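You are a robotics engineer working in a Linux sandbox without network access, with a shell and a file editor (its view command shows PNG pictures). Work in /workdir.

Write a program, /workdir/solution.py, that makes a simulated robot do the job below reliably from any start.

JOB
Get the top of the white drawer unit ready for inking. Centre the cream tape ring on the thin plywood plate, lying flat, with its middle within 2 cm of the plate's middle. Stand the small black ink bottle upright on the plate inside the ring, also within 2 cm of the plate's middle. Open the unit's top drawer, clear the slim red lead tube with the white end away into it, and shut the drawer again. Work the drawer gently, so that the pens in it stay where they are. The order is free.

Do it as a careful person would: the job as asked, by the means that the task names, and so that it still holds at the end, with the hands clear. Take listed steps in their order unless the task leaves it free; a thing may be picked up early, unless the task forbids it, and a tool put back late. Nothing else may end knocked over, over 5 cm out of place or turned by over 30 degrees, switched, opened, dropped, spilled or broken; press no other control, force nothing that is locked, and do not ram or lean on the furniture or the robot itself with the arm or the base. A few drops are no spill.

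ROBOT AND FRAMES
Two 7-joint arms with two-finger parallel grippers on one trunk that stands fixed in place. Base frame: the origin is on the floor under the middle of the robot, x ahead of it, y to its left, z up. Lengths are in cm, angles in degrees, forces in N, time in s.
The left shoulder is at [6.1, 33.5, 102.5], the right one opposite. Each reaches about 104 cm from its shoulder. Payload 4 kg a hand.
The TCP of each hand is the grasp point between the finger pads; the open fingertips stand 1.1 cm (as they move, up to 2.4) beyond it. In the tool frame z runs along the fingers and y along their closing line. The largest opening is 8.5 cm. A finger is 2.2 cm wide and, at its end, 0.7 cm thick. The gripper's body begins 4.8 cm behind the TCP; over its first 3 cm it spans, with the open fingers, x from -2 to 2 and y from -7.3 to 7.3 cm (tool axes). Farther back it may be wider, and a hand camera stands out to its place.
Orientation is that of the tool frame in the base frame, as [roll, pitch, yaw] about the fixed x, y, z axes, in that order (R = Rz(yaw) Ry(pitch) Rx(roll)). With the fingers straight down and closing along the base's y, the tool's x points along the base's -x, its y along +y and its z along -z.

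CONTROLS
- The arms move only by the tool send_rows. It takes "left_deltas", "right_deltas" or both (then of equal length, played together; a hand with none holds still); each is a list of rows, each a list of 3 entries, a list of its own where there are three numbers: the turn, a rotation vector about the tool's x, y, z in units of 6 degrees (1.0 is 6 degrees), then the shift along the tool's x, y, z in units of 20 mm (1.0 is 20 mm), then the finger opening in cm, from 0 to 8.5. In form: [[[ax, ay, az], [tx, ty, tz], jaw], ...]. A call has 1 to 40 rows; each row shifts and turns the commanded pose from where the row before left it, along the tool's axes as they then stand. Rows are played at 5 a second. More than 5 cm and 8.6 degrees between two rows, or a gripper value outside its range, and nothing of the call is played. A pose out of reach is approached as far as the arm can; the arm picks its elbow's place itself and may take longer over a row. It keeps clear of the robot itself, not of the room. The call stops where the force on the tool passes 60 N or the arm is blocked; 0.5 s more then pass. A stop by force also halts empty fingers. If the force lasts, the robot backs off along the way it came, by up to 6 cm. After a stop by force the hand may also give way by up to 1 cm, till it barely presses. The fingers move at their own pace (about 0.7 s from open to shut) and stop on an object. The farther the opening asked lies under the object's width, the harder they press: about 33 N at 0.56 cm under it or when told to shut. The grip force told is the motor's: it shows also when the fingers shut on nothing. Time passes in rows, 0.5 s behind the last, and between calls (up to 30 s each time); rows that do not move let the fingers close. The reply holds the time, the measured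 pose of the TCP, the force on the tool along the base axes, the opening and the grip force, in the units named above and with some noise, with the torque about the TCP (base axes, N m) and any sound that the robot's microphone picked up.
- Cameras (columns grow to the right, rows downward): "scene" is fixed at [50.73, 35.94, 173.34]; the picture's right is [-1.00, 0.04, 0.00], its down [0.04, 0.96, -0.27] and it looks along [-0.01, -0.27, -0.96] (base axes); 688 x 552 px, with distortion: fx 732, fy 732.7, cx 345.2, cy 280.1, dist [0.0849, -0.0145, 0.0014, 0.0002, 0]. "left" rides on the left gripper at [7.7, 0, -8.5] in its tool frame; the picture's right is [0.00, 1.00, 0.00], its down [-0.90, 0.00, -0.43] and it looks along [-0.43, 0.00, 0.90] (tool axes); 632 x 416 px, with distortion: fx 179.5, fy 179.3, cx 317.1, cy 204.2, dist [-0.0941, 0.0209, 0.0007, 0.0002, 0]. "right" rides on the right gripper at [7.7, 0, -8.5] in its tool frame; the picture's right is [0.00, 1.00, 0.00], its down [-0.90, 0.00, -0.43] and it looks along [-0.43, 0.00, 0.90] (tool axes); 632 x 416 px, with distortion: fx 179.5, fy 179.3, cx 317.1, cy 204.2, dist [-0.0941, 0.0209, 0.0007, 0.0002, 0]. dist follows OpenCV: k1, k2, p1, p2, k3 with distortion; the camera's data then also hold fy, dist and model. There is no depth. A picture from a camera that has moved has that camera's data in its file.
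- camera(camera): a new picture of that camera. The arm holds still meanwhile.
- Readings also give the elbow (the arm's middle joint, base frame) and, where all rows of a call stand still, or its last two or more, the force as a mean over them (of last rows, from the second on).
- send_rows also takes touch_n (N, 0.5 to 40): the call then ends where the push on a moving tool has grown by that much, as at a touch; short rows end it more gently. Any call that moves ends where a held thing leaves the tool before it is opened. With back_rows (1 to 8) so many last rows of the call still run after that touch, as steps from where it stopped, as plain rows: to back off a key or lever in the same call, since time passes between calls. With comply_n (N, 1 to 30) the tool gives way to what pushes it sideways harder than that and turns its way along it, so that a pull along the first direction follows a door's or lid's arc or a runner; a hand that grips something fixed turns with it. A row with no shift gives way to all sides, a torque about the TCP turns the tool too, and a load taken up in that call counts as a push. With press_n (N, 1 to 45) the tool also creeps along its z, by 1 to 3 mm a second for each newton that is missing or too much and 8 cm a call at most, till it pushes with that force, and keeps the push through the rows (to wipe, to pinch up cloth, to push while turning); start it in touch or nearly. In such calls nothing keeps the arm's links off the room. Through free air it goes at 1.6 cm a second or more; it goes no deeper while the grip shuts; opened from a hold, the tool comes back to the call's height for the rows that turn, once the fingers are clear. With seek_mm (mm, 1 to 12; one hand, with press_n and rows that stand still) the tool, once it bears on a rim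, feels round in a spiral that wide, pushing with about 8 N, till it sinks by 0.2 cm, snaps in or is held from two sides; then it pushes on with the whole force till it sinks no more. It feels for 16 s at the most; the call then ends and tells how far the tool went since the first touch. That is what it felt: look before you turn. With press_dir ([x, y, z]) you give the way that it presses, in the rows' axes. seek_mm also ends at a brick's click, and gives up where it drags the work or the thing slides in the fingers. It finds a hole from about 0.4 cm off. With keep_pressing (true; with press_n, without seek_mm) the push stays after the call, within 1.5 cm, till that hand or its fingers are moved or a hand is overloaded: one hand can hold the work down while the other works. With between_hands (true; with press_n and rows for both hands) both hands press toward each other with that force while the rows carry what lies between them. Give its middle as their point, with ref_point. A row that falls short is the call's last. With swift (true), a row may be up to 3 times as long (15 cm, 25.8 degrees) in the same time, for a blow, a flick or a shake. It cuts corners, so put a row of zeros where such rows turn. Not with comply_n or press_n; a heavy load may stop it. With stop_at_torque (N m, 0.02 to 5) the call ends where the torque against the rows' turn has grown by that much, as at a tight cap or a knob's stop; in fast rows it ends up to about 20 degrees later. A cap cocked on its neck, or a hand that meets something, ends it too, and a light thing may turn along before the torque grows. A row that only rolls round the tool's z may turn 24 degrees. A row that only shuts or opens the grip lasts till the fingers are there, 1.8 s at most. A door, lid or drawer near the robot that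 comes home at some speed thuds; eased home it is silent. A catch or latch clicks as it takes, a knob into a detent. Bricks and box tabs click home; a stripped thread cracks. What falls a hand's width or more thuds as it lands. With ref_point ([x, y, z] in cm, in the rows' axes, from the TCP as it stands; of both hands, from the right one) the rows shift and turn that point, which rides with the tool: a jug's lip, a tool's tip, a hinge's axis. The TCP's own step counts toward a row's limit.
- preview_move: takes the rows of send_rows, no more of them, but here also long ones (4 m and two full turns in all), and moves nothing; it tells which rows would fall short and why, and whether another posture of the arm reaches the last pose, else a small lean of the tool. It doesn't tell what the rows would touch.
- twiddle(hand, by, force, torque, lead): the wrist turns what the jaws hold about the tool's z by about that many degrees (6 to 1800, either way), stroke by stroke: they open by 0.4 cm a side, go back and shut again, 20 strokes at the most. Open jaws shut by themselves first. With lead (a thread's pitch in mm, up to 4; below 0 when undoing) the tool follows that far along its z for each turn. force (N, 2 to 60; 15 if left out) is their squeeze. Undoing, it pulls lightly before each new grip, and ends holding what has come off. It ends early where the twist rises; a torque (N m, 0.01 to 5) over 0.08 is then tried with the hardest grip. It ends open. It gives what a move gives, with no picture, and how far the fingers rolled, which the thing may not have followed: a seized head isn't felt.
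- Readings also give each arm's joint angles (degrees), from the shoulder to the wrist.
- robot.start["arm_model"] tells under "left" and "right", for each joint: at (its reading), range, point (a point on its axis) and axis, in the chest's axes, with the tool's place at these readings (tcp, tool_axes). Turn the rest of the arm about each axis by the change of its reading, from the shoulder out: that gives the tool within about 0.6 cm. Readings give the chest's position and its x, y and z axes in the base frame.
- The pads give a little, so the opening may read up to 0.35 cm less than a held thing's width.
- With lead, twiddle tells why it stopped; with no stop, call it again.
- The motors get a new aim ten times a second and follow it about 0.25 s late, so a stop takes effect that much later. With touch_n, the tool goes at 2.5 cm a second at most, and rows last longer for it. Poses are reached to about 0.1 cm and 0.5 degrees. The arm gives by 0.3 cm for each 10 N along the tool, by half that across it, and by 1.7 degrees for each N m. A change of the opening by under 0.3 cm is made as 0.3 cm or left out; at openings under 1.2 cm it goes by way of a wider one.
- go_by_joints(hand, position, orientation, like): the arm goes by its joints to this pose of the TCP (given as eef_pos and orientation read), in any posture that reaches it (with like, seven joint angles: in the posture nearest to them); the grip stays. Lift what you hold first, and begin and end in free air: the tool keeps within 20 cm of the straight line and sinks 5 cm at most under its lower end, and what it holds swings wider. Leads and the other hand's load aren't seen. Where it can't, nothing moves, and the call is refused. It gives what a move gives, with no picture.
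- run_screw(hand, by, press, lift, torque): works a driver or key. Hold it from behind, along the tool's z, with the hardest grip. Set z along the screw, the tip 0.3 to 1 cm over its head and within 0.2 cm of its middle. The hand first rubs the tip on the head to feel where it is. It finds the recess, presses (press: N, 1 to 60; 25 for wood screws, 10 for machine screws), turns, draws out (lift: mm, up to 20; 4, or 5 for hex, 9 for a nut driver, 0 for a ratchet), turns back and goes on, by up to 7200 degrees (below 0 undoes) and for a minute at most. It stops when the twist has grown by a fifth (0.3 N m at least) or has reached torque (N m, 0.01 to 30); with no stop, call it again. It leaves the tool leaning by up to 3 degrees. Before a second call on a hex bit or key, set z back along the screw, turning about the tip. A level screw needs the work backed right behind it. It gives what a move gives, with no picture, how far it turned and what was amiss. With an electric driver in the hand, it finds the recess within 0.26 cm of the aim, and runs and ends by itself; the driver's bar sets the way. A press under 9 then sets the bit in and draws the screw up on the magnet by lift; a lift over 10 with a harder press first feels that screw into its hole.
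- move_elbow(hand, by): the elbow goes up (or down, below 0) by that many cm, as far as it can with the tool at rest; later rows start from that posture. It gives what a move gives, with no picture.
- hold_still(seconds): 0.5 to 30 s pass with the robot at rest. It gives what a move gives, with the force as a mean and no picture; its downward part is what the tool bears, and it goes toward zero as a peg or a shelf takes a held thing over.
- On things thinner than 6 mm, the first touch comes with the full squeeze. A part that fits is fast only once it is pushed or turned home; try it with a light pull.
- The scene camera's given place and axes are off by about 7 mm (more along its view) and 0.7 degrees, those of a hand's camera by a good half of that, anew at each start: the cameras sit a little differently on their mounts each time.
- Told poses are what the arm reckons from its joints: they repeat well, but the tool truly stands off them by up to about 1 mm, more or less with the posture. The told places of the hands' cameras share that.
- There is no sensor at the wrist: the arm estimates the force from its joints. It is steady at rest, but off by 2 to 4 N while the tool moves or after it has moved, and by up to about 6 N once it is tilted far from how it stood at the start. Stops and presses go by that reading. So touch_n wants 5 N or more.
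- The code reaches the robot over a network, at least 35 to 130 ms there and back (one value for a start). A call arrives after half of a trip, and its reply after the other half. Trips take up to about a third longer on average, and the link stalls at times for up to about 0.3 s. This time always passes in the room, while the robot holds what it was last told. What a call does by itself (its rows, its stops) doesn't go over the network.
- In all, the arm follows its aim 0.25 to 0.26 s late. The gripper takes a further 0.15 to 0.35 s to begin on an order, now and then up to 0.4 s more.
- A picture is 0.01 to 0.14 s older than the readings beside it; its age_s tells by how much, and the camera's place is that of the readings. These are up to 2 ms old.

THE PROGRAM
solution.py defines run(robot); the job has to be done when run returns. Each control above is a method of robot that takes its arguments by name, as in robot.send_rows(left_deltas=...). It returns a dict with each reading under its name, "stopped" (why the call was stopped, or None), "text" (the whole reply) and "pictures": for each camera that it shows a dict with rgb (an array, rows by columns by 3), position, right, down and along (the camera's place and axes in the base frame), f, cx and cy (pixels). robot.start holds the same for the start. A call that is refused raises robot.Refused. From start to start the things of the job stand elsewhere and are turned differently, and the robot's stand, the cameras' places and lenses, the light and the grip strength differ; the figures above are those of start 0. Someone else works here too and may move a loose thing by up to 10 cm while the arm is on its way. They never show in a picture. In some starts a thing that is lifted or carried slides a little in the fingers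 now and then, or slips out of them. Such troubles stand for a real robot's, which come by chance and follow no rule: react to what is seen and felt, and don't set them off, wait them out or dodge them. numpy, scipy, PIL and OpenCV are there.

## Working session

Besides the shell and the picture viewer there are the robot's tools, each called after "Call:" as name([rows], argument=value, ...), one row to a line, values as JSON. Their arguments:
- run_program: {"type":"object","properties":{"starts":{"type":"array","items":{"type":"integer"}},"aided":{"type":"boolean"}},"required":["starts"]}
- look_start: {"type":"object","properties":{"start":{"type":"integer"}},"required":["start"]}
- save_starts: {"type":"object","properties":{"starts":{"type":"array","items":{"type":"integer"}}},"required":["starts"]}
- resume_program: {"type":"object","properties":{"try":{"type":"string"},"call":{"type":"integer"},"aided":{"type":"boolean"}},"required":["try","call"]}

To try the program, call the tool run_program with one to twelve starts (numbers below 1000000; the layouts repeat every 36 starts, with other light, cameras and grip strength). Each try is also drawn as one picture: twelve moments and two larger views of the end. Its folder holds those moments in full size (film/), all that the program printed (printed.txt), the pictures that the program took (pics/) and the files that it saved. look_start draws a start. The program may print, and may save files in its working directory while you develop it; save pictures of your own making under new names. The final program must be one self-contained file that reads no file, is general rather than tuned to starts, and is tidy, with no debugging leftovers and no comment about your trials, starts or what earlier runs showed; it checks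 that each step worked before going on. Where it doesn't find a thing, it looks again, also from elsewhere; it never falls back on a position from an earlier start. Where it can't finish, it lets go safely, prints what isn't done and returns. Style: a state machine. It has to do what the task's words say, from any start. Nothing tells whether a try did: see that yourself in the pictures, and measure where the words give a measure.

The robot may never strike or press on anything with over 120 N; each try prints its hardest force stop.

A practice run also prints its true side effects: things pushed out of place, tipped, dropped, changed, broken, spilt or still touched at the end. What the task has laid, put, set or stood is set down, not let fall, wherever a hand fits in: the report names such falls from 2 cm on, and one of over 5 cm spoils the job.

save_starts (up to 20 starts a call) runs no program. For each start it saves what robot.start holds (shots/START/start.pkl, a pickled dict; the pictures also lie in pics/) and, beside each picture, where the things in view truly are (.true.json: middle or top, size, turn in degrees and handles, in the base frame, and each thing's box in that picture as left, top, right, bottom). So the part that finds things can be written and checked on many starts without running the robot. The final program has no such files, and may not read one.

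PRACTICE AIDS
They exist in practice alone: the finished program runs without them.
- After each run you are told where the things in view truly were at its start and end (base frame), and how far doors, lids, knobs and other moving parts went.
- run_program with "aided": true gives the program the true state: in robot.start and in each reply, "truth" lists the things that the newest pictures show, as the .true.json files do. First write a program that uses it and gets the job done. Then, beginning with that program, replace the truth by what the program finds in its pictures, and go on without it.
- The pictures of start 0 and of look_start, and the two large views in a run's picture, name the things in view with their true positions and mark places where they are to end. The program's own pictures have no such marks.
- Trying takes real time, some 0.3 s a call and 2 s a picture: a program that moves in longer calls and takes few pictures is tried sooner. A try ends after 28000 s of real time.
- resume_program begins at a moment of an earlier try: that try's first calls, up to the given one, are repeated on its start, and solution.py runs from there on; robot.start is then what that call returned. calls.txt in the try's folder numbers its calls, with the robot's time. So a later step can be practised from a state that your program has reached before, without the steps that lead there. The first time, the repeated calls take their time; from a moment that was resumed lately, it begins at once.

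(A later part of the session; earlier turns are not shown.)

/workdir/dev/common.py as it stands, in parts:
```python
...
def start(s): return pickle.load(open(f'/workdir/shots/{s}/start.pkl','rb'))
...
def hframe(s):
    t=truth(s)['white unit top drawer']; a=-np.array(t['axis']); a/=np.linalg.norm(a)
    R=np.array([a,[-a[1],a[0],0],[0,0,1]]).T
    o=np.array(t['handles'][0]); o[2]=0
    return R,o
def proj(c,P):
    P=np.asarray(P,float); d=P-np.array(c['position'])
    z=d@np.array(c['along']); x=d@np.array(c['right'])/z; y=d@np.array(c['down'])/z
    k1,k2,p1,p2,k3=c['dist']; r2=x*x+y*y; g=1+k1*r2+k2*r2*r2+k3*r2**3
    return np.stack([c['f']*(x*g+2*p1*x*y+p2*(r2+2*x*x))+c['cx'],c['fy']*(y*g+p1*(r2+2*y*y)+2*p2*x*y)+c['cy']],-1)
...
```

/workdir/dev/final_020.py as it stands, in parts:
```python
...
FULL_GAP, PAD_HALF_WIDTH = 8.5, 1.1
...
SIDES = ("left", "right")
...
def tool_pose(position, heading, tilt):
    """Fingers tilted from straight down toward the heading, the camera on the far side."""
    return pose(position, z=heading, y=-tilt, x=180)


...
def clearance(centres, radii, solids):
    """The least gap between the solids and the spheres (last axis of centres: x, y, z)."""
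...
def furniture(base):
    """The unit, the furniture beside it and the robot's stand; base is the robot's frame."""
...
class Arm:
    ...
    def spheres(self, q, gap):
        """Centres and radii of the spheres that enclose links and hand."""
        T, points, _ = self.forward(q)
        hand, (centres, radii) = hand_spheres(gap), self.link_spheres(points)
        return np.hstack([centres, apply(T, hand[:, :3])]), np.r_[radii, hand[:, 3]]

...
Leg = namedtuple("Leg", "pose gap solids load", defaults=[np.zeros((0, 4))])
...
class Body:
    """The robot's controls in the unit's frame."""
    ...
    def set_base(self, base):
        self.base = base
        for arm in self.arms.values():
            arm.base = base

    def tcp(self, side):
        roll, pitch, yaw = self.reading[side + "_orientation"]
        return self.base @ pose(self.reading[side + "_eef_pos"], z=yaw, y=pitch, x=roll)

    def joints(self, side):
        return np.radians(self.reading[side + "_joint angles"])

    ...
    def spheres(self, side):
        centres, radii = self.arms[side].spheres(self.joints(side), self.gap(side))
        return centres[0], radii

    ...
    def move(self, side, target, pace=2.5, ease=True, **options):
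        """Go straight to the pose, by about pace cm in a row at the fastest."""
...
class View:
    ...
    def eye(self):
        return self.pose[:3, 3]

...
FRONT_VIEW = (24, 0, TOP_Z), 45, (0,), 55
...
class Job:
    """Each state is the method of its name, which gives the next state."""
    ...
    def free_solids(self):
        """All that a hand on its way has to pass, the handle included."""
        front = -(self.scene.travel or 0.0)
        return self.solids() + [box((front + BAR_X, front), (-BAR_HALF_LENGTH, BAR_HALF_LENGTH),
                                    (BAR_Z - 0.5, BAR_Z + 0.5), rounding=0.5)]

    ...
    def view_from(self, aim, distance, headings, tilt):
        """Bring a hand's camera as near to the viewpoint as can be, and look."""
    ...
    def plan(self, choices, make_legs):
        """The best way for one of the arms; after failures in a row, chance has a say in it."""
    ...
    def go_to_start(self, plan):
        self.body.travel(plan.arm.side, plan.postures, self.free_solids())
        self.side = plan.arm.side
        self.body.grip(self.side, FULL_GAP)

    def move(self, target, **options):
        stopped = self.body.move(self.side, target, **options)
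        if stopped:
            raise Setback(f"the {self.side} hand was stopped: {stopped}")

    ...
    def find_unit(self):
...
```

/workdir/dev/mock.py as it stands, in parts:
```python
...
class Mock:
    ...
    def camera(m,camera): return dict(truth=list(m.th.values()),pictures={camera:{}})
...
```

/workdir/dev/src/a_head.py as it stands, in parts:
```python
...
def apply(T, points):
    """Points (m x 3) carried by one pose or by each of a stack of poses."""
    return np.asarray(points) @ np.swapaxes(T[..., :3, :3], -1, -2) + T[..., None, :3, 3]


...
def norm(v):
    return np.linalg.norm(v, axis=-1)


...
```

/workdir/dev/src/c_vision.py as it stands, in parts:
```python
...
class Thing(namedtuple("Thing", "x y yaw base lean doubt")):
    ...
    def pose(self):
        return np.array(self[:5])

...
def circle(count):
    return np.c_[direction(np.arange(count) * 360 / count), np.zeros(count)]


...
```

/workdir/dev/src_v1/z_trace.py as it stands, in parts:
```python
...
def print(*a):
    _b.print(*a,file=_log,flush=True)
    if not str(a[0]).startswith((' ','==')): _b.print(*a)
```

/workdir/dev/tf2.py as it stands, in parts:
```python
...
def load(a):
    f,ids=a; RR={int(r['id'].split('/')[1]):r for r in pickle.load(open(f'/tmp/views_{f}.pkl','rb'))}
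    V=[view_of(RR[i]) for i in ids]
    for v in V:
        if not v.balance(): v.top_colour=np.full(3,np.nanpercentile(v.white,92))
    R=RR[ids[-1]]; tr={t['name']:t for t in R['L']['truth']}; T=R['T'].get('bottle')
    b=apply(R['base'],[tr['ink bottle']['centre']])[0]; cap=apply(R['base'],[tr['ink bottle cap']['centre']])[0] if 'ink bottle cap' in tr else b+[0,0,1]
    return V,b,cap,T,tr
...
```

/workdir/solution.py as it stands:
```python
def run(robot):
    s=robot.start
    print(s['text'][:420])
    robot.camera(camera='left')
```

```bash
cd /workdir; python3 -c "
import pickle
s=pickle.load(open('shots/605/start.pkl','rb'))
for k in s:
    if k.startswith('left'): print(k,s[k])
from PIL import Image
import glob
f=sorted(glob.glob('runs/027_start605/pics/*left.png'));print(f)
ims=[Image.open(p).convert('RGB') for p in ['shots/605/pics/000_left.png',f[-1]]]
W=Image.new('RGB',(632*2,416))
for i,m in enumerate(ims): W.paste(m,(i*632,0))
W.save('dev/m605.png')
"; cat dev/mock.py | head -90
```

```text
left_eef_pos [18.43, 78.04, 109.04]
left_orientation [180.0, 0.0, -180.0]
left_force [0.0, 0.0, 0.0]
left_moment [0.0, 0.0, 0.0]
left_finger_gap 8.51
left_finger_force 0.0
left_joint angles [-67.8, 21.3, 10.8, 72.0, -3.9, 87.1, -101.9]
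left_elbow [11.31, 47.5, 141.6]
['runs/027_start605/pics/005_left.png']
"""Kinematic mock of the robot with perfect perception: checks planning on all layouts."""
import sys,io,contextlib,time,os
os.environ['OPENBLAS_NUM_THREADS']='1'
import numpy as np
import common
src=''.join(open('/workdir/dev/src/'+f).read() for f in('a_head.py','b_arm.py','c_vision.py','d_job.py','z_trace.py','z_aided.py'))
src=src[:src.index('import builtins as _b')]+src[src.index('# ---- development stand-in'):]
exec(compile(src,'sol','exec'))
class Mock:
    class Refused(Exception): pass
    def __init__(m,s,shake=0,seed=0):
        import glob,pickle
        m.start=dict(common.start(s) if s<36 else pickle.load(open(glob.glob(f'/workdir/runs/*_start{s}/start.pkl')[0],'rb'))); s%=36; m.th=common.truth(s); m.start['truth']=list(m.th.values())
        m.arms={h:Arm(h,m.start) for h in SIDES}; m.q={h:np.radians(m.start[h+'_joint angles']) for h in SIDES}
        m.gap={h:8.5 for h in SIDES}; m.held=None; m.t=0; m.worst=99; m.job=None
        if shake:
            rng=np.random.default_rng(seed); R,o=common.hframe(s)
            n=rng.choice(['lead tube','ink bottle','drafting tape']); t=m.th[n]
            for _ in range(200):
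                p=np.array(t['centre'])+np.r_[direction(rng.uniform(0,360))*rng.uniform(4,10),0]; u=R.T@(p-o); yaw=t['yaw']+(rng.uniform(-30,30) if n=='lead tube' else 0)
                pts=p[:2]+(np.outer(np.linspace(-6,6,7),direction(yaw)) if n=='lead tube' else np.zeros((1,2))); r={'lead tube':1,'ink bottle':1.8,'drafting tape':4}[n]
                U=(np.c_[pts,pts[:,0]*0]-o)@R
                if U[:,0].min()<3.4+r or abs(U[:,1]).max()>18-r: continue
                sol=[solid(v['centre'],v['yaw'],np.array(v['size'][:2])/2,(0,100)) for k,v in m.th.items() if k!=n and k in('lead tube','ink bottle','drafting tape','plywood blank') and not(n=='drafting tape' and k=='plywood blank')]
                if clearance(np.c_[pts,pts[:,0]*0+70],r,sol)>0.5: t['centre']=p.tolist(); t['yaw']=yaw; print('moved',n,u.round(1),round(yaw)); break
    def reply(m,stopped=None):
        r=dict(stopped=stopped,text='',clock=m.t)
        for h in SIDES:
            T=m.arms[h].forward(m.q[h])[0][0]
            r[h+'_eef_pos']=T[:3,3].tolist(); r[h+'_orientation']=Rotation.from_matrix(T[:3,:3]).as_euler('xyz',degrees=True).tolist()
            r[h+'_joint angles']=np.degrees(m.q[h]).tolist(); r[h+'_finger_gap']=m.gap[h]; r[h+'_finger_force']=30 if m.held else 0; r[h+'_force']=[]
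        return r
    def send_rows(m,left_deltas=None,right_deltas=None,**k):
        h='left' if left_deltas else 'right'; a=m.arms[h]; T=a.forward(m.q[h])[0][0]; m.t+=0.6
        for r,t,j in left_deltas or right_deltas:
            assert norm(np.array(r))*6<=8.6 and norm(np.array(t))*2<=5
            D=pose(np.array(t)*2); D[:3,:3]=Rotation.from_rotvec(np.array(r)*6,degrees=True).as_matrix(); T0=T; T=T@D; m.t+=0.2
            m.q[h]=a.step(m.q[h][None],T,3)[0]
            if a.joint_room(m.q[h])<0: print('LIMIT!',np.degrees(m.q[h]).round())
            if m.held and j>m.gap[h]: m.held=None
            if not m.held:
                if j<m.gap[h]-0.1:
                    for n,w in(('lead tube',1.6),('ink bottle',3.2),('drafting tape',7.6),('white unit top drawer',.9)):
                        t_=m.th[n]; c=np.array(t_['handles'][0] if 'handles' in t_ else t_['centre'])
                        if norm(c-apply(T,[[0,0,1.2]])[0])<3.5 and j<w: m.held=n; j=w; t_['yaw']=bearing(T[:,1])+90
                m.gap[h]=j
            elif m.held=='white unit top drawer':
                t_=m.th[m.held]; ax=np.array(t_['axis']); ax=ax/norm(ax); d=max((T-T0)[:3,3]@ax,-t_['now']); t_['now']+=d; t_['handles']=[(t_['handles'][0]+d*ax).tolist()]
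                if t_['now']<1e-9 and k.get('touch_n'): return m.reply('touch')
            else:
                t_=m.th[m.held]; M=T@np.linalg.inv(T0); c=apply(M,[t_['centre']])[0]; dz=c[2]-t_['centre'][2]
                t_['centre']=c.tolist(); t_['yaw']+=bearing(M[:,0]); t_['foot_top_z']=[z+dz for z in t_['foot_top_z']]
        if not m.held or m.held!='white unit top drawer':
            for n in('lead tube','ink bottle','drafting tape'):
                if n!=m.held:
                    f=m.th[n]['foot_top_z']; z=min((58.8,70.0,70.4),key=lambda z:abs(z-f[0]-0.15)); m.th[n]['foot_top_z']=[z,z+f[1]-f[0]]
        return m.reply()
    def go_by_joints(m,hand,position,orientation,like):
        q=np.radians(like); m.t+=0.8+np.degrees(np.abs(q-m.q[hand]).max())/20; m.q[hand]=q; return m.reply()
    def camera(m,camera): return dict(truth=list(m.th.values()),pictures={camera:{}})
open_=open
def one(a):
    s,shake=a; buf=io.StringIO(); t=time.process_time()
    with contextlib.redirect_stdout(buf):
        m=Mock(s,shake,s+100*shake)
        try: Aided(m).run()
        except Exception as e:
            import traceback; print('CRASH',traceback.format_exc())
    o=buf.getvalue(); open_(f'/tmp/mock_{s}_{shake}.txt','w').write(o)
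    L=o.split('\n'); out=[]; st=''
    for l in L:
        if l.startswith('=='): st=l[3:7]; last=None
        elif l.startswith('  plan'): last=l; out.append(st+':'+l.split()[1][0]+l[l.index('['):l.index('] cost')+1].replace(' ','').replace('False','F')) if st not in('SURV',) else out.append(l.split()[1][0]+l[l.index("["):l.index("] cost")+1].replace(" ",""))
        elif l and not l.startswith(' '): out.append('<'+l[:70]+'>')
    return f'{s} t{m.t:.0f} cpu{time.process_time()-t:.0f} hops{o.count(" hop ")} '+' '.join(out)
if __name__=='__main__':
    from multiprocessing import Pool
    shake=int(sys.argv[1]); S=[int(x) for x in sys.argv[2:]] or range(36)
    with Pool(2) as p:
        for r in p.imap(one,[(s,shake) for s in S]): print(r[:420],flush=True)
```

View /workdir/dev/m605.png

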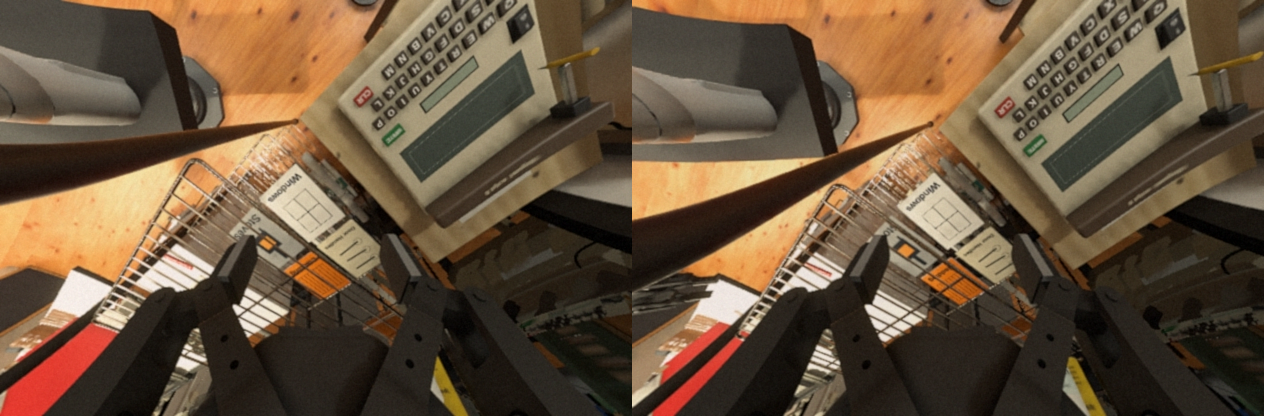

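```bash
cd /workdir/dev; cat common.py | head -40; cat > ts.py <<'EOF'
import pickle,glob,os,re,numpy as np,common
exec(open('final_020.py').read())
def starts():
    for s in range(36): yield s,common.start(s)
    yield 605,pickle.load(open('/workdir/shots/605/start.pkl','rb'))
    seen=set()
    for f in sorted(glob.glob('/workdir/runs/0*_start*/start.pkl')):
        s=int(re.search(r'start(\d+)/',f).group(1))
        if s>=36 and s not in seen:
            seen.add(s); yield s,pickle.load(open(f,'rb'))
def body(s,st):
    class R: start=st
    b=Body(R); Rm,o=common.hframe(s%36); U=np.eye(4); U[:3,:3]=Rm; U[:3,3]=o; U[2,3]=0
    b.set_base(np.linalg.inv(U)); return b
if __name__=='__main__':
  for s,st in sorted(starts(),key=lambda a:(a[0]%36,a[0])):
    b=body(s,st); F=furniture(b.base)
    for side in SIDES:
        c,r=b.spheres(side); g=[clearance(c[None],r,[f])[0] for f in F]
        if min(g)<2.5: print(s%36,s,side,'gap %.1f'%min(g),'solid',int(np.argmin(g)),'tcp',b.tcp(side)[:3,3].round(1),'q',np.degrees(b.joints(side)).round().astype(int).tolist())
EOF
python3 ts.py
```

```text
import json,pickle,numpy as np,cv2
def start(s): return pickle.load(open(f'/workdir/shots/{s}/start.pkl','rb'))
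def truth(s):
    th={}
    for c in ['left','right','scene']:
        for t in json.load(open(f'/workdir/shots/{s}/pics/000_{c}.true.json'))['things']:
            if t['name']=='drafting tape' and t['centre'][2]>80: continue
            th[t['name']]=t
    return th
def hframe(s):
    t=truth(s)['white unit top drawer']; a=-np.array(t['axis']); a/=np.linalg.norm(a)
    R=np.array([a,[-a[1],a[0],0],[0,0,1]]).T
    o=np.array(t['handles'][0]); o[2]=0
    return R,o
def proj(c,P):
    P=np.asarray(P,float); d=P-np.array(c['position'])
    z=d@np.array(c['along']); x=d@np.array(c['right'])/z; y=d@np.array(c['down'])/z
    k1,k2,p1,p2,k3=c['dist']; r2=x*x+y*y; g=1+k1*r2+k2*r2*r2+k3*r2**3
    return np.stack([c['f']*(x*g+2*p1*x*y+p2*(r2+2*x*x))+c['cx'],c['fy']*(y*g+p1*(r2+2*y*y)+2*p2*x*y)+c['cy']],-1)
def ray(c,uv):
    K=np.array([[c['f'],0,c['cx']],[0,c['fy'],c['cy']],[0,0,1]])
    p=cv2.undistortPointsIter(np.array(uv,float).reshape(-1,1,2),K,np.array(c['dist'],float),None,None,(3,50,1e-9)).reshape(-1,2)
    d=p[:,:1]*np.array(c['right'])+p[:,1:]*np.array(c['down'])+np.array(c['along'])
    return d/np.linalg.norm(d,axis=1,keepdims=True)
def tri(rays):
    A=np.zeros((3,3));b=np.zeros(3)
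    for o,d in rays:
        M=np.eye(3)-np.outer(d,d);A+=M;b+=M@o
    p=np.linalg.solve(A,b)
    return p,[round(float(np.linalg.norm(np.cross(p-o,d))),2) for o,d in rays]
def loadpic(path):
    c=json.load(open(path+'.json')); c['rgb']=cv2.imread(path+'.png')[...,::-1].copy(); return c
0 0 left gap -4.5 solid 3 tcp [ 0.6 26.2 97.8] q [15, 1, -9, 120, 0, 60, 155]
0 144 left gap -1.8 solid 3 tcp [-1.2 20.  94.5] q [3, 13, -34, 115, 9, 55, 139]
0 180 left gap -4.2 solid 3 tcp [ 0.3 25.3 99.7] q [24, 0, -2, 116, 0, 64, 154]
1 1 left gap -0.4 solid 3 tcp [ 31.7  12.2 101. ] q [-54, 26, 28, 83, -12, 75, -97]
1 37 left gap -0.7 solid 3 tcp [31.6 12.2 97. ] q [-55, 27, 26, 88, -12, 68, -97]
1 145 left gap -1.0 solid 3 tcp [ 31.6  12.3 101. ] q [-57, 25, 24, 83, -10, 74, -99]
2 2 left gap -1.6 solid 3 tcp [-2.3 25.2 92.6] q [-11, 19, -36, 112, 14, 53, 148]
2 110 left gap -2.6 solid 3 tcp [-1.2 29.5 91.7] q [-22, 17, -42, 118, 15, 50, 151]
3 3 left gap 0.6 solid 3 tcp [-4.5 26.1 97.5] q [7, 2, -18, 119, 0, 59, 154]
4 4 left gap -2.2 solid 3 tcp [18.9 16.  90.9] q [40, 45, 66, 92, -42, 72, -146]
4 148 left gap 0.2 solid 3 tcp [-4.1 28.5 91.6] q [-30, 10, -58, 129, 12, 46, 144]
5 5 left gap 0.1 solid 3 tcp [-4.  28.1 92.2] q [-17, 43, -47, 80, 32, 70, 147]
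5 41 left gap 1.5 solid 3 tcp [-5.4 31.  96.8] q [-22, 39, -51, 80, 31, 75, 150]
5 113 left gap 1.6 solid 3 tcp [-5.4 31.2 96. ] q [-30, 50, -73, 81, 47, 83, 138]
6 6 left gap -4.0 solid 3 tcp [25.5 17.5 92.5] q [16, 43, 52, 80, -34, 73, -142]
6 42 left gap -3.9 solid 3 tcp [28.  17.7 91.2] q [15, 48, 57, 76, -40, 76, -138]
7 7 left gap -8.9 solid 4 tcp [ 18.9  18.2 101. ] q [-24, 29, -40, 82, 19, 76, 163]
7 43 left gap 0.5 solid 3 tcp [-4.4 27.  92.9] q [-26, 9, -56, 125, 10, 50, 144]
8 8 left gap -3.0 solid 3 tcp [-0.9 27.  90.5] q [-26, 17, -43, 122, 16, 47, 153]
9 9 left gap 1.0 solid 3 tcp [-4.9 34.4 94.3] q [-3, 8, -32, 121, 5, 53, 147]
9 45 left gap 2.1 solid 3 tcp [-6.  30.8 94.5] q [3, 12, -33, 116, 8, 54, 141]
9 153 left gap 2.3 solid 3 tcp [-6.3 30.  94.6] q [6, 12, -30, 114, 7, 55, 140]
10 10 left gap -3.4 solid 3 tcp [ -0.6  30.5 100.8] q [18, 35, 51, 76, -27, 81, -147]
10 118 left gap -3.0 solid 3 tcp [-0.9 25.2 95.4] q [25, 36, 51, 85, -29, 72, -150]
11 11 left gap 0.4 solid 3 tcp [-4.2 27.6 98.6] q [22, -2, -1, 120, 0, 61, 157]
11 47 left gap 0.4 solid 3 tcp [ -4.4  27.1 100.3] q [98, -11, 66, 119, 11, 66, 143]
12 12 left gap 1.8 solid 3 tcp [-5.7 26.4 92.6] q [1, 14, -35, 119, 10, 50, 139]
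12 48 left gap 0.8 solid 3 tcp [-4.8 30.1 94.6] q [-13, 7, -42, 121, 6, 54, 147]
13 13 left gap -2.0 solid 3 tcp [-1.5 23.4 91.1] q [-30, 24, -58, 117, 26, 52, 138]
13 193 left gap -1.9 solid 3 tcp [33.8 81.2 92.6] q [-95, 56, -55, 59, -137, -83, 50]
14 14 left gap -4.9 solid 3 tcp [22.3 15.2 91.9] q [28, 40, 48, 84, -31, 70, -156]
15 15 left gap 0.8 solid 3 tcp [-4.7 25.4 93.2] q [-23, 11, -55, 123, 12, 51, 140]
15 87 left gap 0.7 solid 3 tcp [-4.6 25.8 95. ] q [-19, 7, -48, 122, 6, 54, 148]
16 16 left gap -7.5 solid 4 tcp [-1.  26.6 98.6] q [121, -34, 80, 115, 35, 75, 127]
16 124 left gap -3.2 solid 3 tcp [-0.7 29.1 93. ] q [-112, -37, -84, 121, -40, 69, -133]
17 17 left gap -1.0 solid 3 tcp [-2.9 30.6 99.1] q [37, 35, 62, 86, -31, 78, -153]
17 53 left gap -3.7 solid 3 tcp [ 2.  21.1 93. ] q [-12, 43, -43, 77, 29, 71, 148]
17 125 left gap 1.2 solid 3 tcp [-5.1 28.3 99.3] q [-23, 28, -40, 87, 19, 72, 160]
18 18 left gap 0.4 solid 3 tcp [-4.3 27.5 99.9] q [45, -3, 20, 119, 1, 64, 155]
18 90 left gap 0.9 solid 3 tcp [-4.8 24.6 91.2] q [-4, 12, -35, 124, 9, 46, 143]
19 19 left gap -4.0 solid 3 tcp [ 0.  29.1 92.3] q [-7, 12, -39, 123, 10, 49, 142]
19 55 left gap -3.0 solid 3 tcp [-0.9 25.8 93.8] q [1, 13, -35, 116, 9, 53, 139]
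20 20 left gap -4.5 solid 3 tcp [ 0.5 26.4 93.8] q [-2, 5, -28, 124, 3, 52, 152]
20 56 left gap -3.5 solid 3 tcp [22.  10.3 94.4] q [38, 41, 55, 81, -34, 75, -162]
21 21 left gap 1.8 solid 3 tcp [-5.3 22.7 99.6] q [6, 4, -24, 112, 2, 64, 149]
21 93 left gap 1.7 solid 3 tcp [-5.3 22.9 94.3] q [-2, 10, -35, 119, 7, 53, 144]
22 22 left gap -0.1 solid 3 tcp [31.  80.9 91.9] q [-103, 62, -70, 59, 56, 89, -131]
22 130 left gap -3.3 solid 3 tcp [-0.6 26.1 98.6] q [-105, -29, -76, 117, -29, 73, -141]
23 23 left gap -4.7 solid 3 tcp [ 2.2 18.9 93.7] q [-16, 22, -47, 109, 19, 57, 141]
23 95 left gap -3.4 solid 3 tcp [28.5 15.7 91.1] q [26, 52, 64, 75, -46, 80, -144]
24 24 left gap 1.8 solid 3 tcp [-5.3 22.6 94.9] q [-11, 11, -46, 117, 10, 55, 140]
24 60 left gap -3.9 solid 3 tcp [18.4 14.4 98.6] q [35, 35, 54, 82, -28, 77, -161]
25 25 left gap -4.2 solid 3 tcp [ 0.3 25.2 94.8] q [-6, 6, -34, 121, 4, 54, 149]
25 97 left gap -4.0 solid 3 tcp [ 0.2 24.7 91.5] q [-10, 12, -42, 124, 11, 47, 141]
26 26 left gap 1.6 solid 3 tcp [-5.5 27.  92.3] q [4, 12, -30, 120, 8, 49, 142]
26 98 left gap -4.7 solid 3 tcp [ 1.8 22.5 90.9] q [-9, 25, -40, 110, 20, 52, 140]
27 27 left gap 0.2 solid 3 tcp [-4.1 28.8 99.7] q [68, -7, 42, 121, 5, 64, 151]
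28 28 left gap -3.5 solid 3 tcp [ -0.4  27.6 100.6] q [1, 4, -29, 111, 2, 66, 149]
28 100 left gap -2.4 solid 3 tcp [-1.5 24.4 94.9] q [6, 13, -30, 114, 8, 56, 139]
29 29 left gap -2.5 solid 3 tcp [-1.3 24.3 97. ] q [-44, 24, -76, 111, 26, 65, 138]
29 605 left gap -7.6 solid 4 tcp [ 21.8  75.2 109. ] q [-68, 21, 11, 72, -4, 87, -102]
30 30 left gap -2.9 solid 3 tcp [-0.9 29.4 94.2] q [-11, 39, -42, 82, 27, 70, 146]
30 66 left gap 0.8 solid 3 tcp [ -4.2  22.7 101. ] q [1, 32, -36, 76, 19, 78, 144]
30 138 left gap 1.1 solid 3 tcp [-3.5 20.2 99.5] q [4, 34, -35, 75, 20, 77, 141]
31 31 left gap -2.9 solid 3 tcp [23.8 15.6 98.1] q [29, 37, 60, 84, -32, 78, -148]
32 32 left gap 0.8 solid 3 tcp [-4.6 25.6 95.1] q [1, 5, -26, 122, 3, 54, 152]
32 104 left gap -5.6 solid 3 tcp [27.  19.4 88. ] q [25, 48, 58, 86, -42, 70, -140]
33 33 left gap -2.6 solid 3 tcp [-1.3 29.8 94.2] q [-38, 21, -65, 115, 23, 58, 142]
33 105 left gap -1.9 solid 3 tcp [23.2 77.1 98.4] q [-104, 36, -59, 86, 31, 76, -137]
33 141 left gap -1.9 solid 3 tcp [23.2 77.  92.6] q [-108, 46, -68, 92, 44, 73, -147]
34 34 left gap 0.8 solid 3 tcp [-4.7 25.4 90.7] q [-14, 13, -46, 126, 13, 45, 140]
34 106 left gap -4.5 solid 3 tcp [26.7 17.4 88. ] q [26, 50, 59, 84, -43, 71, -142]
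35 35 left gap 1.8 solid 3 tcp [ -5.4  22.6 100.6] q [0, 4, -31, 111, 2, 66, 149]
35 107 left gap 0.3 solid 3 tcp [-4.2 28.2 96.3] q [22, -1, 0, 124, 0, 57, 157]
```

```bash
cd /workdir/dev; sed -i 's/b.set_base(np.linalg.inv(U))/b.set_base(np.linalg.inv(U@pose((3.3,0,0))))/; s/if min(g)<2.5/if min(g)<-0.5/' ts.py; python3 ts.py; python3 - <<'EOF'
import json,glob,numpy as np,common
from ts import *
# things on the rack, in the unit frame
seen={}
for s in list(range(36))+[605]:
    b=body(s,common.start(s))
    for c in ('left','right','scene'):
        for t in json.load(open(f'/workdir/shots/{s}/pics/000_{c}.true.json'))['things']:
            if 'centre' in t:
                p=apply(b.base,[t['centre']])[0]
                if p[1]>20 and 'key' not in t['name']: seen[(t['name'],tuple(np.round(p/2)))]=(t['name'],p.round().tolist(),t.get('size'))
o=sorted(set(map(str,seen.values())))
print(len(o)); print('\n'.join(o[:40]))
EOF
```

```text
0 0 left gap -1.2 solid 3 tcp [-2.7 26.2 97.8] q [15, 1, -9, 120, 0, 60, 155]
0 180 left gap -1.0 solid 3 tcp [-3.  25.3 99.7] q [24, 0, -2, 116, 0, 64, 154]
4 4 left gap -2.2 solid 3 tcp [15.6 16.  90.9] q [40, 45, 66, 92, -42, 72, -146]
6 6 left gap -3.7 solid 3 tcp [22.2 17.5 92.5] q [16, 43, 52, 80, -34, 73, -142]
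6 42 left gap -3.9 solid 3 tcp [24.7 17.7 91.2] q [15, 48, 57, 76, -40, 76, -138]
7 7 left gap -6.5 solid 3 tcp [ 15.6  18.2 101. ] q [-24, 29, -40, 82, 19, 76, 163]
14 14 left gap -3.5 solid 3 tcp [19.  15.2 91.9] q [28, 40, 48, 84, -31, 70, -156]
16 16 left gap -4.8 solid 3 tcp [-4.3 26.6 98.6] q [121, -34, 80, 115, 35, 75, 127]
17 53 left gap -1.3 solid 3 tcp [-1.3 21.1 93. ] q [-12, 43, -43, 77, 29, 71, 148]
19 19 left gap -0.7 solid 3 tcp [-3.3 29.1 92.3] q [-7, 12, -39, 123, 10, 49, 142]
20 20 left gap -1.2 solid 3 tcp [-2.8 26.4 93.8] q [-2, 5, -28, 124, 3, 52, 152]
20 56 left gap -0.8 solid 3 tcp [18.7 10.3 94.4] q [38, 41, 55, 81, -34, 75, -162]
23 23 left gap -1.6 solid 3 tcp [-1.1 18.9 93.7] q [-16, 22, -47, 109, 19, 57, 141]
23 95 left gap -2.4 solid 3 tcp [25.2 15.7 91.1] q [26, 52, 64, 75, -46, 80, -144]
24 60 left gap -1.8 solid 3 tcp [15.1 14.4 98.6] q [35, 35, 54, 82, -28, 77, -161]
25 25 left gap -0.9 solid 3 tcp [-3.  25.2 94.8] q [-6, 6, -34, 121, 4, 54, 149]
25 97 left gap -0.7 solid 3 tcp [-3.1 24.7 91.5] q [-10, 12, -42, 124, 11, 47, 141]
26 98 left gap -1.8 solid 3 tcp [-1.5 22.5 90.9] q [-9, 25, -40, 110, 20, 52, 140]
29 605 left gap -7.3 solid 4 tcp [ 18.5  75.2 109. ] q [-68, 21, 11, 72, -4, 87, -102]
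31 31 left gap -1.9 solid 3 tcp [20.5 15.6 98.1] q [29, 37, 60, 84, -32, 78, -148]
32 104 left gap -5.5 solid 3 tcp [23.7 19.4 88. ] q [25, 48, 58, 86, -42, 70, -140]
33 105 left gap -1.9 solid 3 tcp [19.9 77.1 98.4] q [-104, 36, -59, 86, 31, 76, -137]
33 141 left gap -1.9 solid 3 tcp [19.9 77.  92.6] q [-108, 46, -68, 92, 44, 73, -147]
34 106 left gap -3.6 solid 3 tcp [23.4 17.4 88. ] q [26, 50, 59, 84, -43, 71, -142]
5
('brochure', [27.0, 43.0, 71.0], [14.8, 21.0, 0.4])
('brochure', [50.0, 44.0, 71.0], [14.8, 21.0, 0.4])
('drafting tape', [49.0, 50.0, 101.0], [7.6, 7.6, 1.9])
('glue bottle', [51.0, 66.0, 107.0], [4.4, 4.4, 14.7])
('lettering machine write button', [25.0, 89.0, 81.0], None)
```

```bash
cd /workdir/dev; python3 room.py 2>/dev/null | head -2; cat > tk.py <<'EOF'
import sys,glob,re,json,cv2,numpy as np,common
from ts import body,apply,pose
def frame(s):
    Rm,o=common.hframe(s%36); U=np.eye(4); U[:3,:3]=Rm; U[:3,3]=o; U[2,3]=0
    return U@pose((3.3,0,0))
def pics():
    for f in sorted(glob.glob('/workdir/shots/*/pics/000_*.json')+glob.glob('/workdir/runs/02[067]_start*/pics/*.json')):
        if 'true' in f: continue
        s=int(re.search(r'(?:shots/|start)(\d+)/',f).group(1)); yield s,f[:-5],json.load(open(f))
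def inview(c,P):
    d=P-np.array(c['position']); z=d@np.array(c['along']); uv=common.proj(c,P)
    W,H=(688,552) if c['f']>400 else (632,290)
    return (z>0.45*np.linalg.norm(d,axis=1))&(uv[:,0]>5)&(uv[:,0]<W-5)&(uv[:,1]>5)&(uv[:,1]<H)
if __name__=='__main__':
    G=np.array([[x,y,z] for x in (5,30) for y in (25,45,68) for z in (70,100,115,130)])
    L=[]
    for s,f,c in pics():
        if 'f' not in c: c['f']=c['fx']
        U=frame(s); n=inview(c,apply(U,G)).sum(); L.append((n,f,apply(np.linalg.inv(U),[c['position']])[0].round().tolist()))
    for l in sorted(L,reverse=True)[:10]: print(l)
    print([l for l in sorted(L,reverse=True) if 'scene' in l[1]][:4])
EOF
python3 tk.py
```

```text
pole top [  8.5  25.5 133.9] [0.91, 0.27, 0.58, 0.77, 0.81, 1.26, 0.14, 0.38, 0.48, 0.5, 0.57]
pole foot [ 1.2 23.4 70.7] [15.14, 2.57, 4.63, 21.54, 10.41, 10.81, 5.6]
(np.int64(21), '/workdir/runs/026_start647/pics/062_right', [-33.0, -14.0, 66.0])
(np.int64(21), '/workdir/runs/026_start605/pics/051_right', [-33.0, -14.0, 66.0])
(np.int64(21), '/workdir/runs/026_start523/pics/057_right', [-33.0, -14.0, 66.0])
(np.int64(21), '/workdir/runs/026_start407/pics/065_right', [-33.0, -14.0, 66.0])
(np.int64(21), '/workdir/runs/020_start171/pics/052_right', [-33.0, -14.0, 66.0])
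(np.int64(20), '/workdir/runs/026_start523/pics/025_right', [-32.0, -14.0, 66.0])
(np.int64(20), '/workdir/runs/026_start292/pics/023_right', [-32.0, -14.0, 66.0])
(np.int64(20), '/workdir/runs/020_start193/pics/021_right', [-33.0, -14.0, 66.0])
(np.int64(20), '/workdir/runs/020_start183/pics/023_right', [-32.0, -14.0, 66.0])
(np.int64(20), '/workdir/runs/020_start180/pics/028_right', [-32.0, -14.0, 66.0])
[(np.int64(18), '/workdir/shots/27/pics/000_scene', [40.0, 21.0, 206.0]), (np.int64(18), '/workdir/runs/026_start254/pics/000_scene', [43.0, 17.0, 206.0]), (np.int64(13), '/workdir/shots/6/pics/000_scene', [-36.0, 6.0, 203.0]), (np.int64(13), '/workdir/shots/22/pics/000_scene', [-26.0, 4.0, 183.0])]
```

```bash
cd /workdir/dev; cat > tk2.py <<'EOF'
from tk import *
def overlay(f,segs,scale=1.0,gain=1.0):
    s=int(re.search(r'(?:shots/|start)(\d+)/',f).group(1)); c=json.load(open(f+'.json')); c.setdefault('f',c.get('fx'))
    im=cv2.imread(f+'.png'); im=(255*(im/255.)**gain).astype(np.uint8); im=cv2.resize(im,None,fx=scale,fy=scale,interpolation=cv2.INTER_CUBIC); U=frame(s)
    for a,b in segs:
        P=apply(U,np.linspace(a,b,25)); d=P-np.array(c['position']); ok=d@np.array(c['along'])>0.35*np.linalg.norm(d,axis=1)
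        for u in ((common.proj(c,P)[ok]+0.5)*scale): cv2.circle(im,(int(u[0]),int(u[1])),1,(0,255,0),-1)
    return im
def rack(x0,x1,y0,y1,top,zs):
    S=[((x,y,0),(x,y,top)) for x in (x0,x1) for y in (y0,y1)]
    for z in zs: S+=[((x0,y0,z),(x0,y1,z)),((x0,y0,z),(x1,y0,z)),((x1,y0,z),(x1,y1,z)),((x0,y1,z),(x1,y1,z))]
    return S
if __name__=='__main__':
    S=rack(5.1,65,25.5,68,134,(70,100,130))
    a=overlay('/workdir/runs/026_start647/pics/062_right',S,1.3,0.6); b=overlay('/workdir/shots/27/pics/000_scene',S,540/552,0.7)
    H=max(a.shape[0],b.shape[0]); W=np.zeros((H,a.shape[1]+b.shape[1],3),np.uint8); W[:a.shape[0],:a.shape[1]]=a; W[:b.shape[0],a.shape[1]:]=b
    cv2.imwrite('rack1.png',W)
EOF
python3 tk2.py
```

```text
(no output)
```

View /workdir/dev/rack1.png

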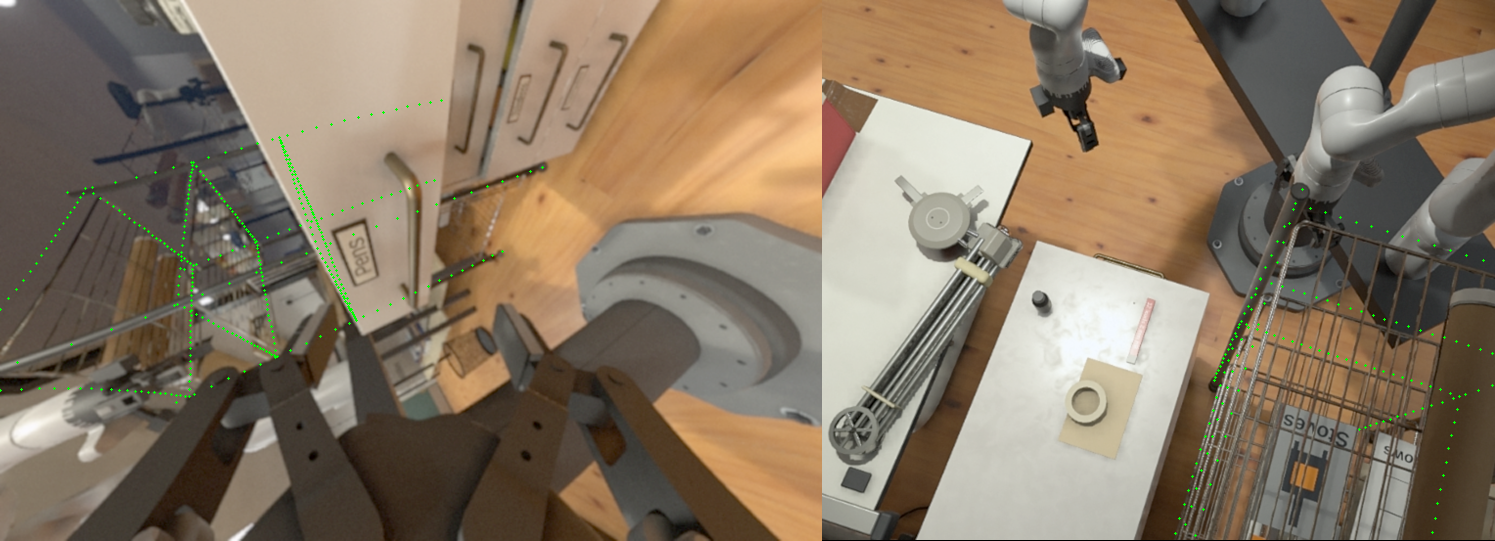

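```bash
cd /workdir/dev; cat final_020.py > ../solution.py; cat >> ../solution.py <<'EOF'

def run(robot):
    J=Job(robot); J.find_unit(); J.view_from(*FRONT_VIEW)
    for p,h in (((-12,47,112),0),((-12,47,83),0),((-12,80,112),-25),((-8,8,112),40)):
        def make_legs(arm,tilt): return [Leg(tool_pose(p,h,tilt),FULL_GAP,J.free_solids())]
        try:
            J.go_to_start(J.plan([(abs(t-110)/10,(t,)) for t in (110,100,90,80,70)],make_legs)); robot.camera(camera=J.side); print('ok',p,J.side)
        except Setback as e: print(p,e)
EOF
```

```text
(no output)
```

Call:
run_program(starts=[5], aided=true)

```text
start 5: the program ran to its end; ended at 24 s after 9 calls; force stops 0; side effects: none; picture: runs/029_start5/film.png
truly, at the start (base frame, cm): drafting tape middle [92.0, -0.8, 71.3], turned -90.0 degrees; plywood blank middle [92.0, 2.0, 70.2], turned 0.0 degrees; ink bottle middle [77.0, -15.0, 73.3], turned -90.0 degrees; white unit top drawer middle [85.3, -3.0, 61.0], slid to 0.6 (shut 0.0, open 38.0); lead tube middle [75.7, 7.5, 70.4], turned -167.0 degrees; folded drafting arm protractor head middle [68.2, -38.5, 76.6], turned to -0.0 degrees (shut -45.0, open 45.0); ink bottle cap middle [77.0, -15.0, 76.2], turned -90.0 degrees; brochure middle [91.7, 40.4, 71.2], turned -90.0 degrees
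truly, at the end (base frame, cm): drafting tape middle [92.0, -0.8, 71.3], turned -90.0 degrees; plywood blank middle [92.0, 2.0, 70.2], turned 0.0 degrees; ink bottle middle [77.0, -15.0, 73.3], turned -90.0 degrees; white unit top drawer middle [85.3, -3.0, 61.0], slid to 0.6 (shut 0.0, open 38.0); lead tube middle [75.7, 7.5, 70.4], turned -167.0 degrees
truly, parts that move: white unit top drawer slides from 0 (shut) to 380 (open) mm: 6 at the start, 6 to 6 on the way, 6 at the end; folded drafting arm protractor head turns from -45 (shut) to 45 (open) degrees: -0 at the start, -0 to -0 on the way, -0 at the end; spring clip jaw turns from 0 (shut) to 24 (open) degrees: -0 at the start, -0 to -0 on the way, -0 at the end; spring clip jaw turns from 0 (shut) to 24 (open) degrees: -0 at the start, -0 to -0 on the way, -0 at the end; spring clip jaw turns from 0 (shut) to 24 (open) degrees: -0 at the start, -0 to -0 on the way, -0 at the end; white unit second drawer slides from 0 (shut) to 380 (open) mm: 30 at the start, 30 to 30 on the way, 30 at the end
ok (-12, 47, 112) left
(-12, 47, 83) a move was refused: it found no way there; nothing moved
(-12, 80, 112) a move was refused: it found no way there; nothing moved
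(-8, 8, 112) the right arm did not arrive: None
```

```bash
cd /workdir/dev; cat final_020.py > ../solution.py; cat >> ../solution.py <<'EOF'

def run(robot):
    J=Job(robot); J.find_unit(); J.view_from(*FRONT_VIEW)
    def make_legs(arm,tilt): return [Leg(tool_pose((-12,47,112),0,tilt),FULL_GAP,J.free_solids())]
    J.go_to_start(J.plan([(abs(t-110)/10,(t,)) for t in (110,100,90,80,70)],make_legs)); robot.camera(camera=J.side)
    for p,h,t in (((-12,47,122),0,115),((-10,62,112),-5,110),((-10,62,92),-5,100)):
        print(J.body.move(J.side,tool_pose(p,h,t),touch_n=10),J.body.tcp(J.side)[:3,3].round()); robot.camera(camera=J.side)
EOF
```

```text
(no output)
```

Call:
run_program(starts=[5], aided=true)

```text
start 5: the program ran to its end; ended at 38 s after 12 calls; force stops 0; side effects: none; picture: runs/030_start5/film.png
truly, at the start (base frame, cm): drafting tape middle [92.0, -0.8, 71.3], turned -90.0 degrees; plywood blank middle [92.0, 2.0, 70.2], turned 0.0 degrees; ink bottle middle [77.0, -15.0, 73.3], turned -90.0 degrees; white unit top drawer middle [85.3, -3.0, 61.0], slid to 0.6 (shut 0.0, open 38.0); lead tube middle [75.7, 7.5, 70.4], turned -167.0 degrees; folded drafting arm protractor head middle [68.2, -38.5, 76.6], turned to -0.0 degrees (shut -45.0, open 45.0); ink bottle cap middle [77.0, -15.0, 76.2], turned -90.0 degrees; brochure middle [91.7, 40.4, 71.2], turned -90.0 degrees
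truly, at the end (base frame, cm): drafting tape middle [92.0, -0.8, 71.3], turned -90.0 degrees; plywood blank middle [92.0, 2.0, 70.2], turned 0.0 degrees; ink bottle middle [77.0, -15.0, 73.3], turned -90.0 degrees; white unit top drawer middle [85.3, -3.0, 61.0], slid to 0.6 (shut 0.0, open 38.0); lead tube middle [75.7, 7.5, 70.4], turned -167.0 degrees; ink bottle cap middle [77.0, -15.0, 76.2], turned -90.0 degrees; spring clip jaw middle [67.4, -0.3, 48.4], turned to -0.0 degrees (shut 0.0, open 24.0); spring clip jaw middle [67.3, -7.8, 48.4], turned to -0.0 degrees (shut 0.0, open 24.0); folded drafting arm protractor head middle [68.2, -38.5, 76.6], turned to -0.0 degrees (shut -45.0, open 45.0); lettering machine clear key middle [80.9, 86.2, 81.2], slid to -0.0 (shut 0.0, open 0.3); spring clip middle [67.8, -7.8, 47.9], turned -92.0 degrees; spring clip jaw middle [67.3, 7.6, 48.4], turned to -0.0 degrees (shut 0.0, open 24.0); lettering machine l key middle [83.7, 87.3, 81.2], slid to -0.0 (shut 0.0, open 0.3); brochure middle [91.6, 58.1, 71.2], turned -93.0 degrees; lettering machine p key middle [86.5, 85.4, 81.2], slid to -0.0 (shut 0.0, open 0.3); lettering machine m key middle [80.9, 92.0, 81.2], slid to -0.0 (shut 0.0, open 0.3)
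truly, parts that move: white unit top drawer slides from 0 (shut) to 380 (open) mm: 6 at the start, 6 to 6 on the way, 6 at the end; folded drafting arm protractor head turns from -45 (shut) to 45 (open) degrees: -0 at the start, -0 to -0 on the way, -0 at the end; spring clip jaw turns from 0 (shut) to 24 (open) degrees: -0 at the start, -0 to -0 on the way, -0 at the end; spring clip jaw turns from 0 (shut) to 24 (open) degrees: -0 at the start, -0 to -0 on the way, -0 at the end; spring clip jaw turns from 0 (shut) to 24 (open) degrees: -0 at the start, -0 to -0 on the way, -0 at the end; white unit second drawer slides from 0 (shut) to 380 (open) mm: 30 at the start, 30 to 30 on the way, 30 at the end; lettering machine clear key slides from 0 (shut) to 3 (open) mm: -0 at the start, -0 to -0 on the way, -0 at the end; lettering machine l key slides from 0 (shut) to 3 (open) mm: -0 at the start, -0 to -0 on the way, -0 at the end
None [-12.  47. 118.]
None [-10.  62. 112.]
None [-10.  62.  92.]
```

```bash
cd /workdir/dev; cat > tk3.py <<'EOF'
from tk2 import *
F=[f[:-4] for f in sorted(glob.glob('/workdir/runs/030_start5/pics/*left.png'))][-4:]
print(F)
S=rack(5.1,65,25.5,68,134,(70,100,130))
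I=[overlay(f,S,1.0,0.6) for f in F]
cv2.imwrite('rack2.png',np.vstack([np.hstack(I[:2]),np.hstack(I[2:])]))
EOF
python3 tk3.py
```

```text
['/workdir/runs/030_start5/pics/009_left', '/workdir/runs/030_start5/pics/011_left', '/workdir/runs/030_start5/pics/014_left', '/workdir/runs/030_start5/pics/017_left']
```

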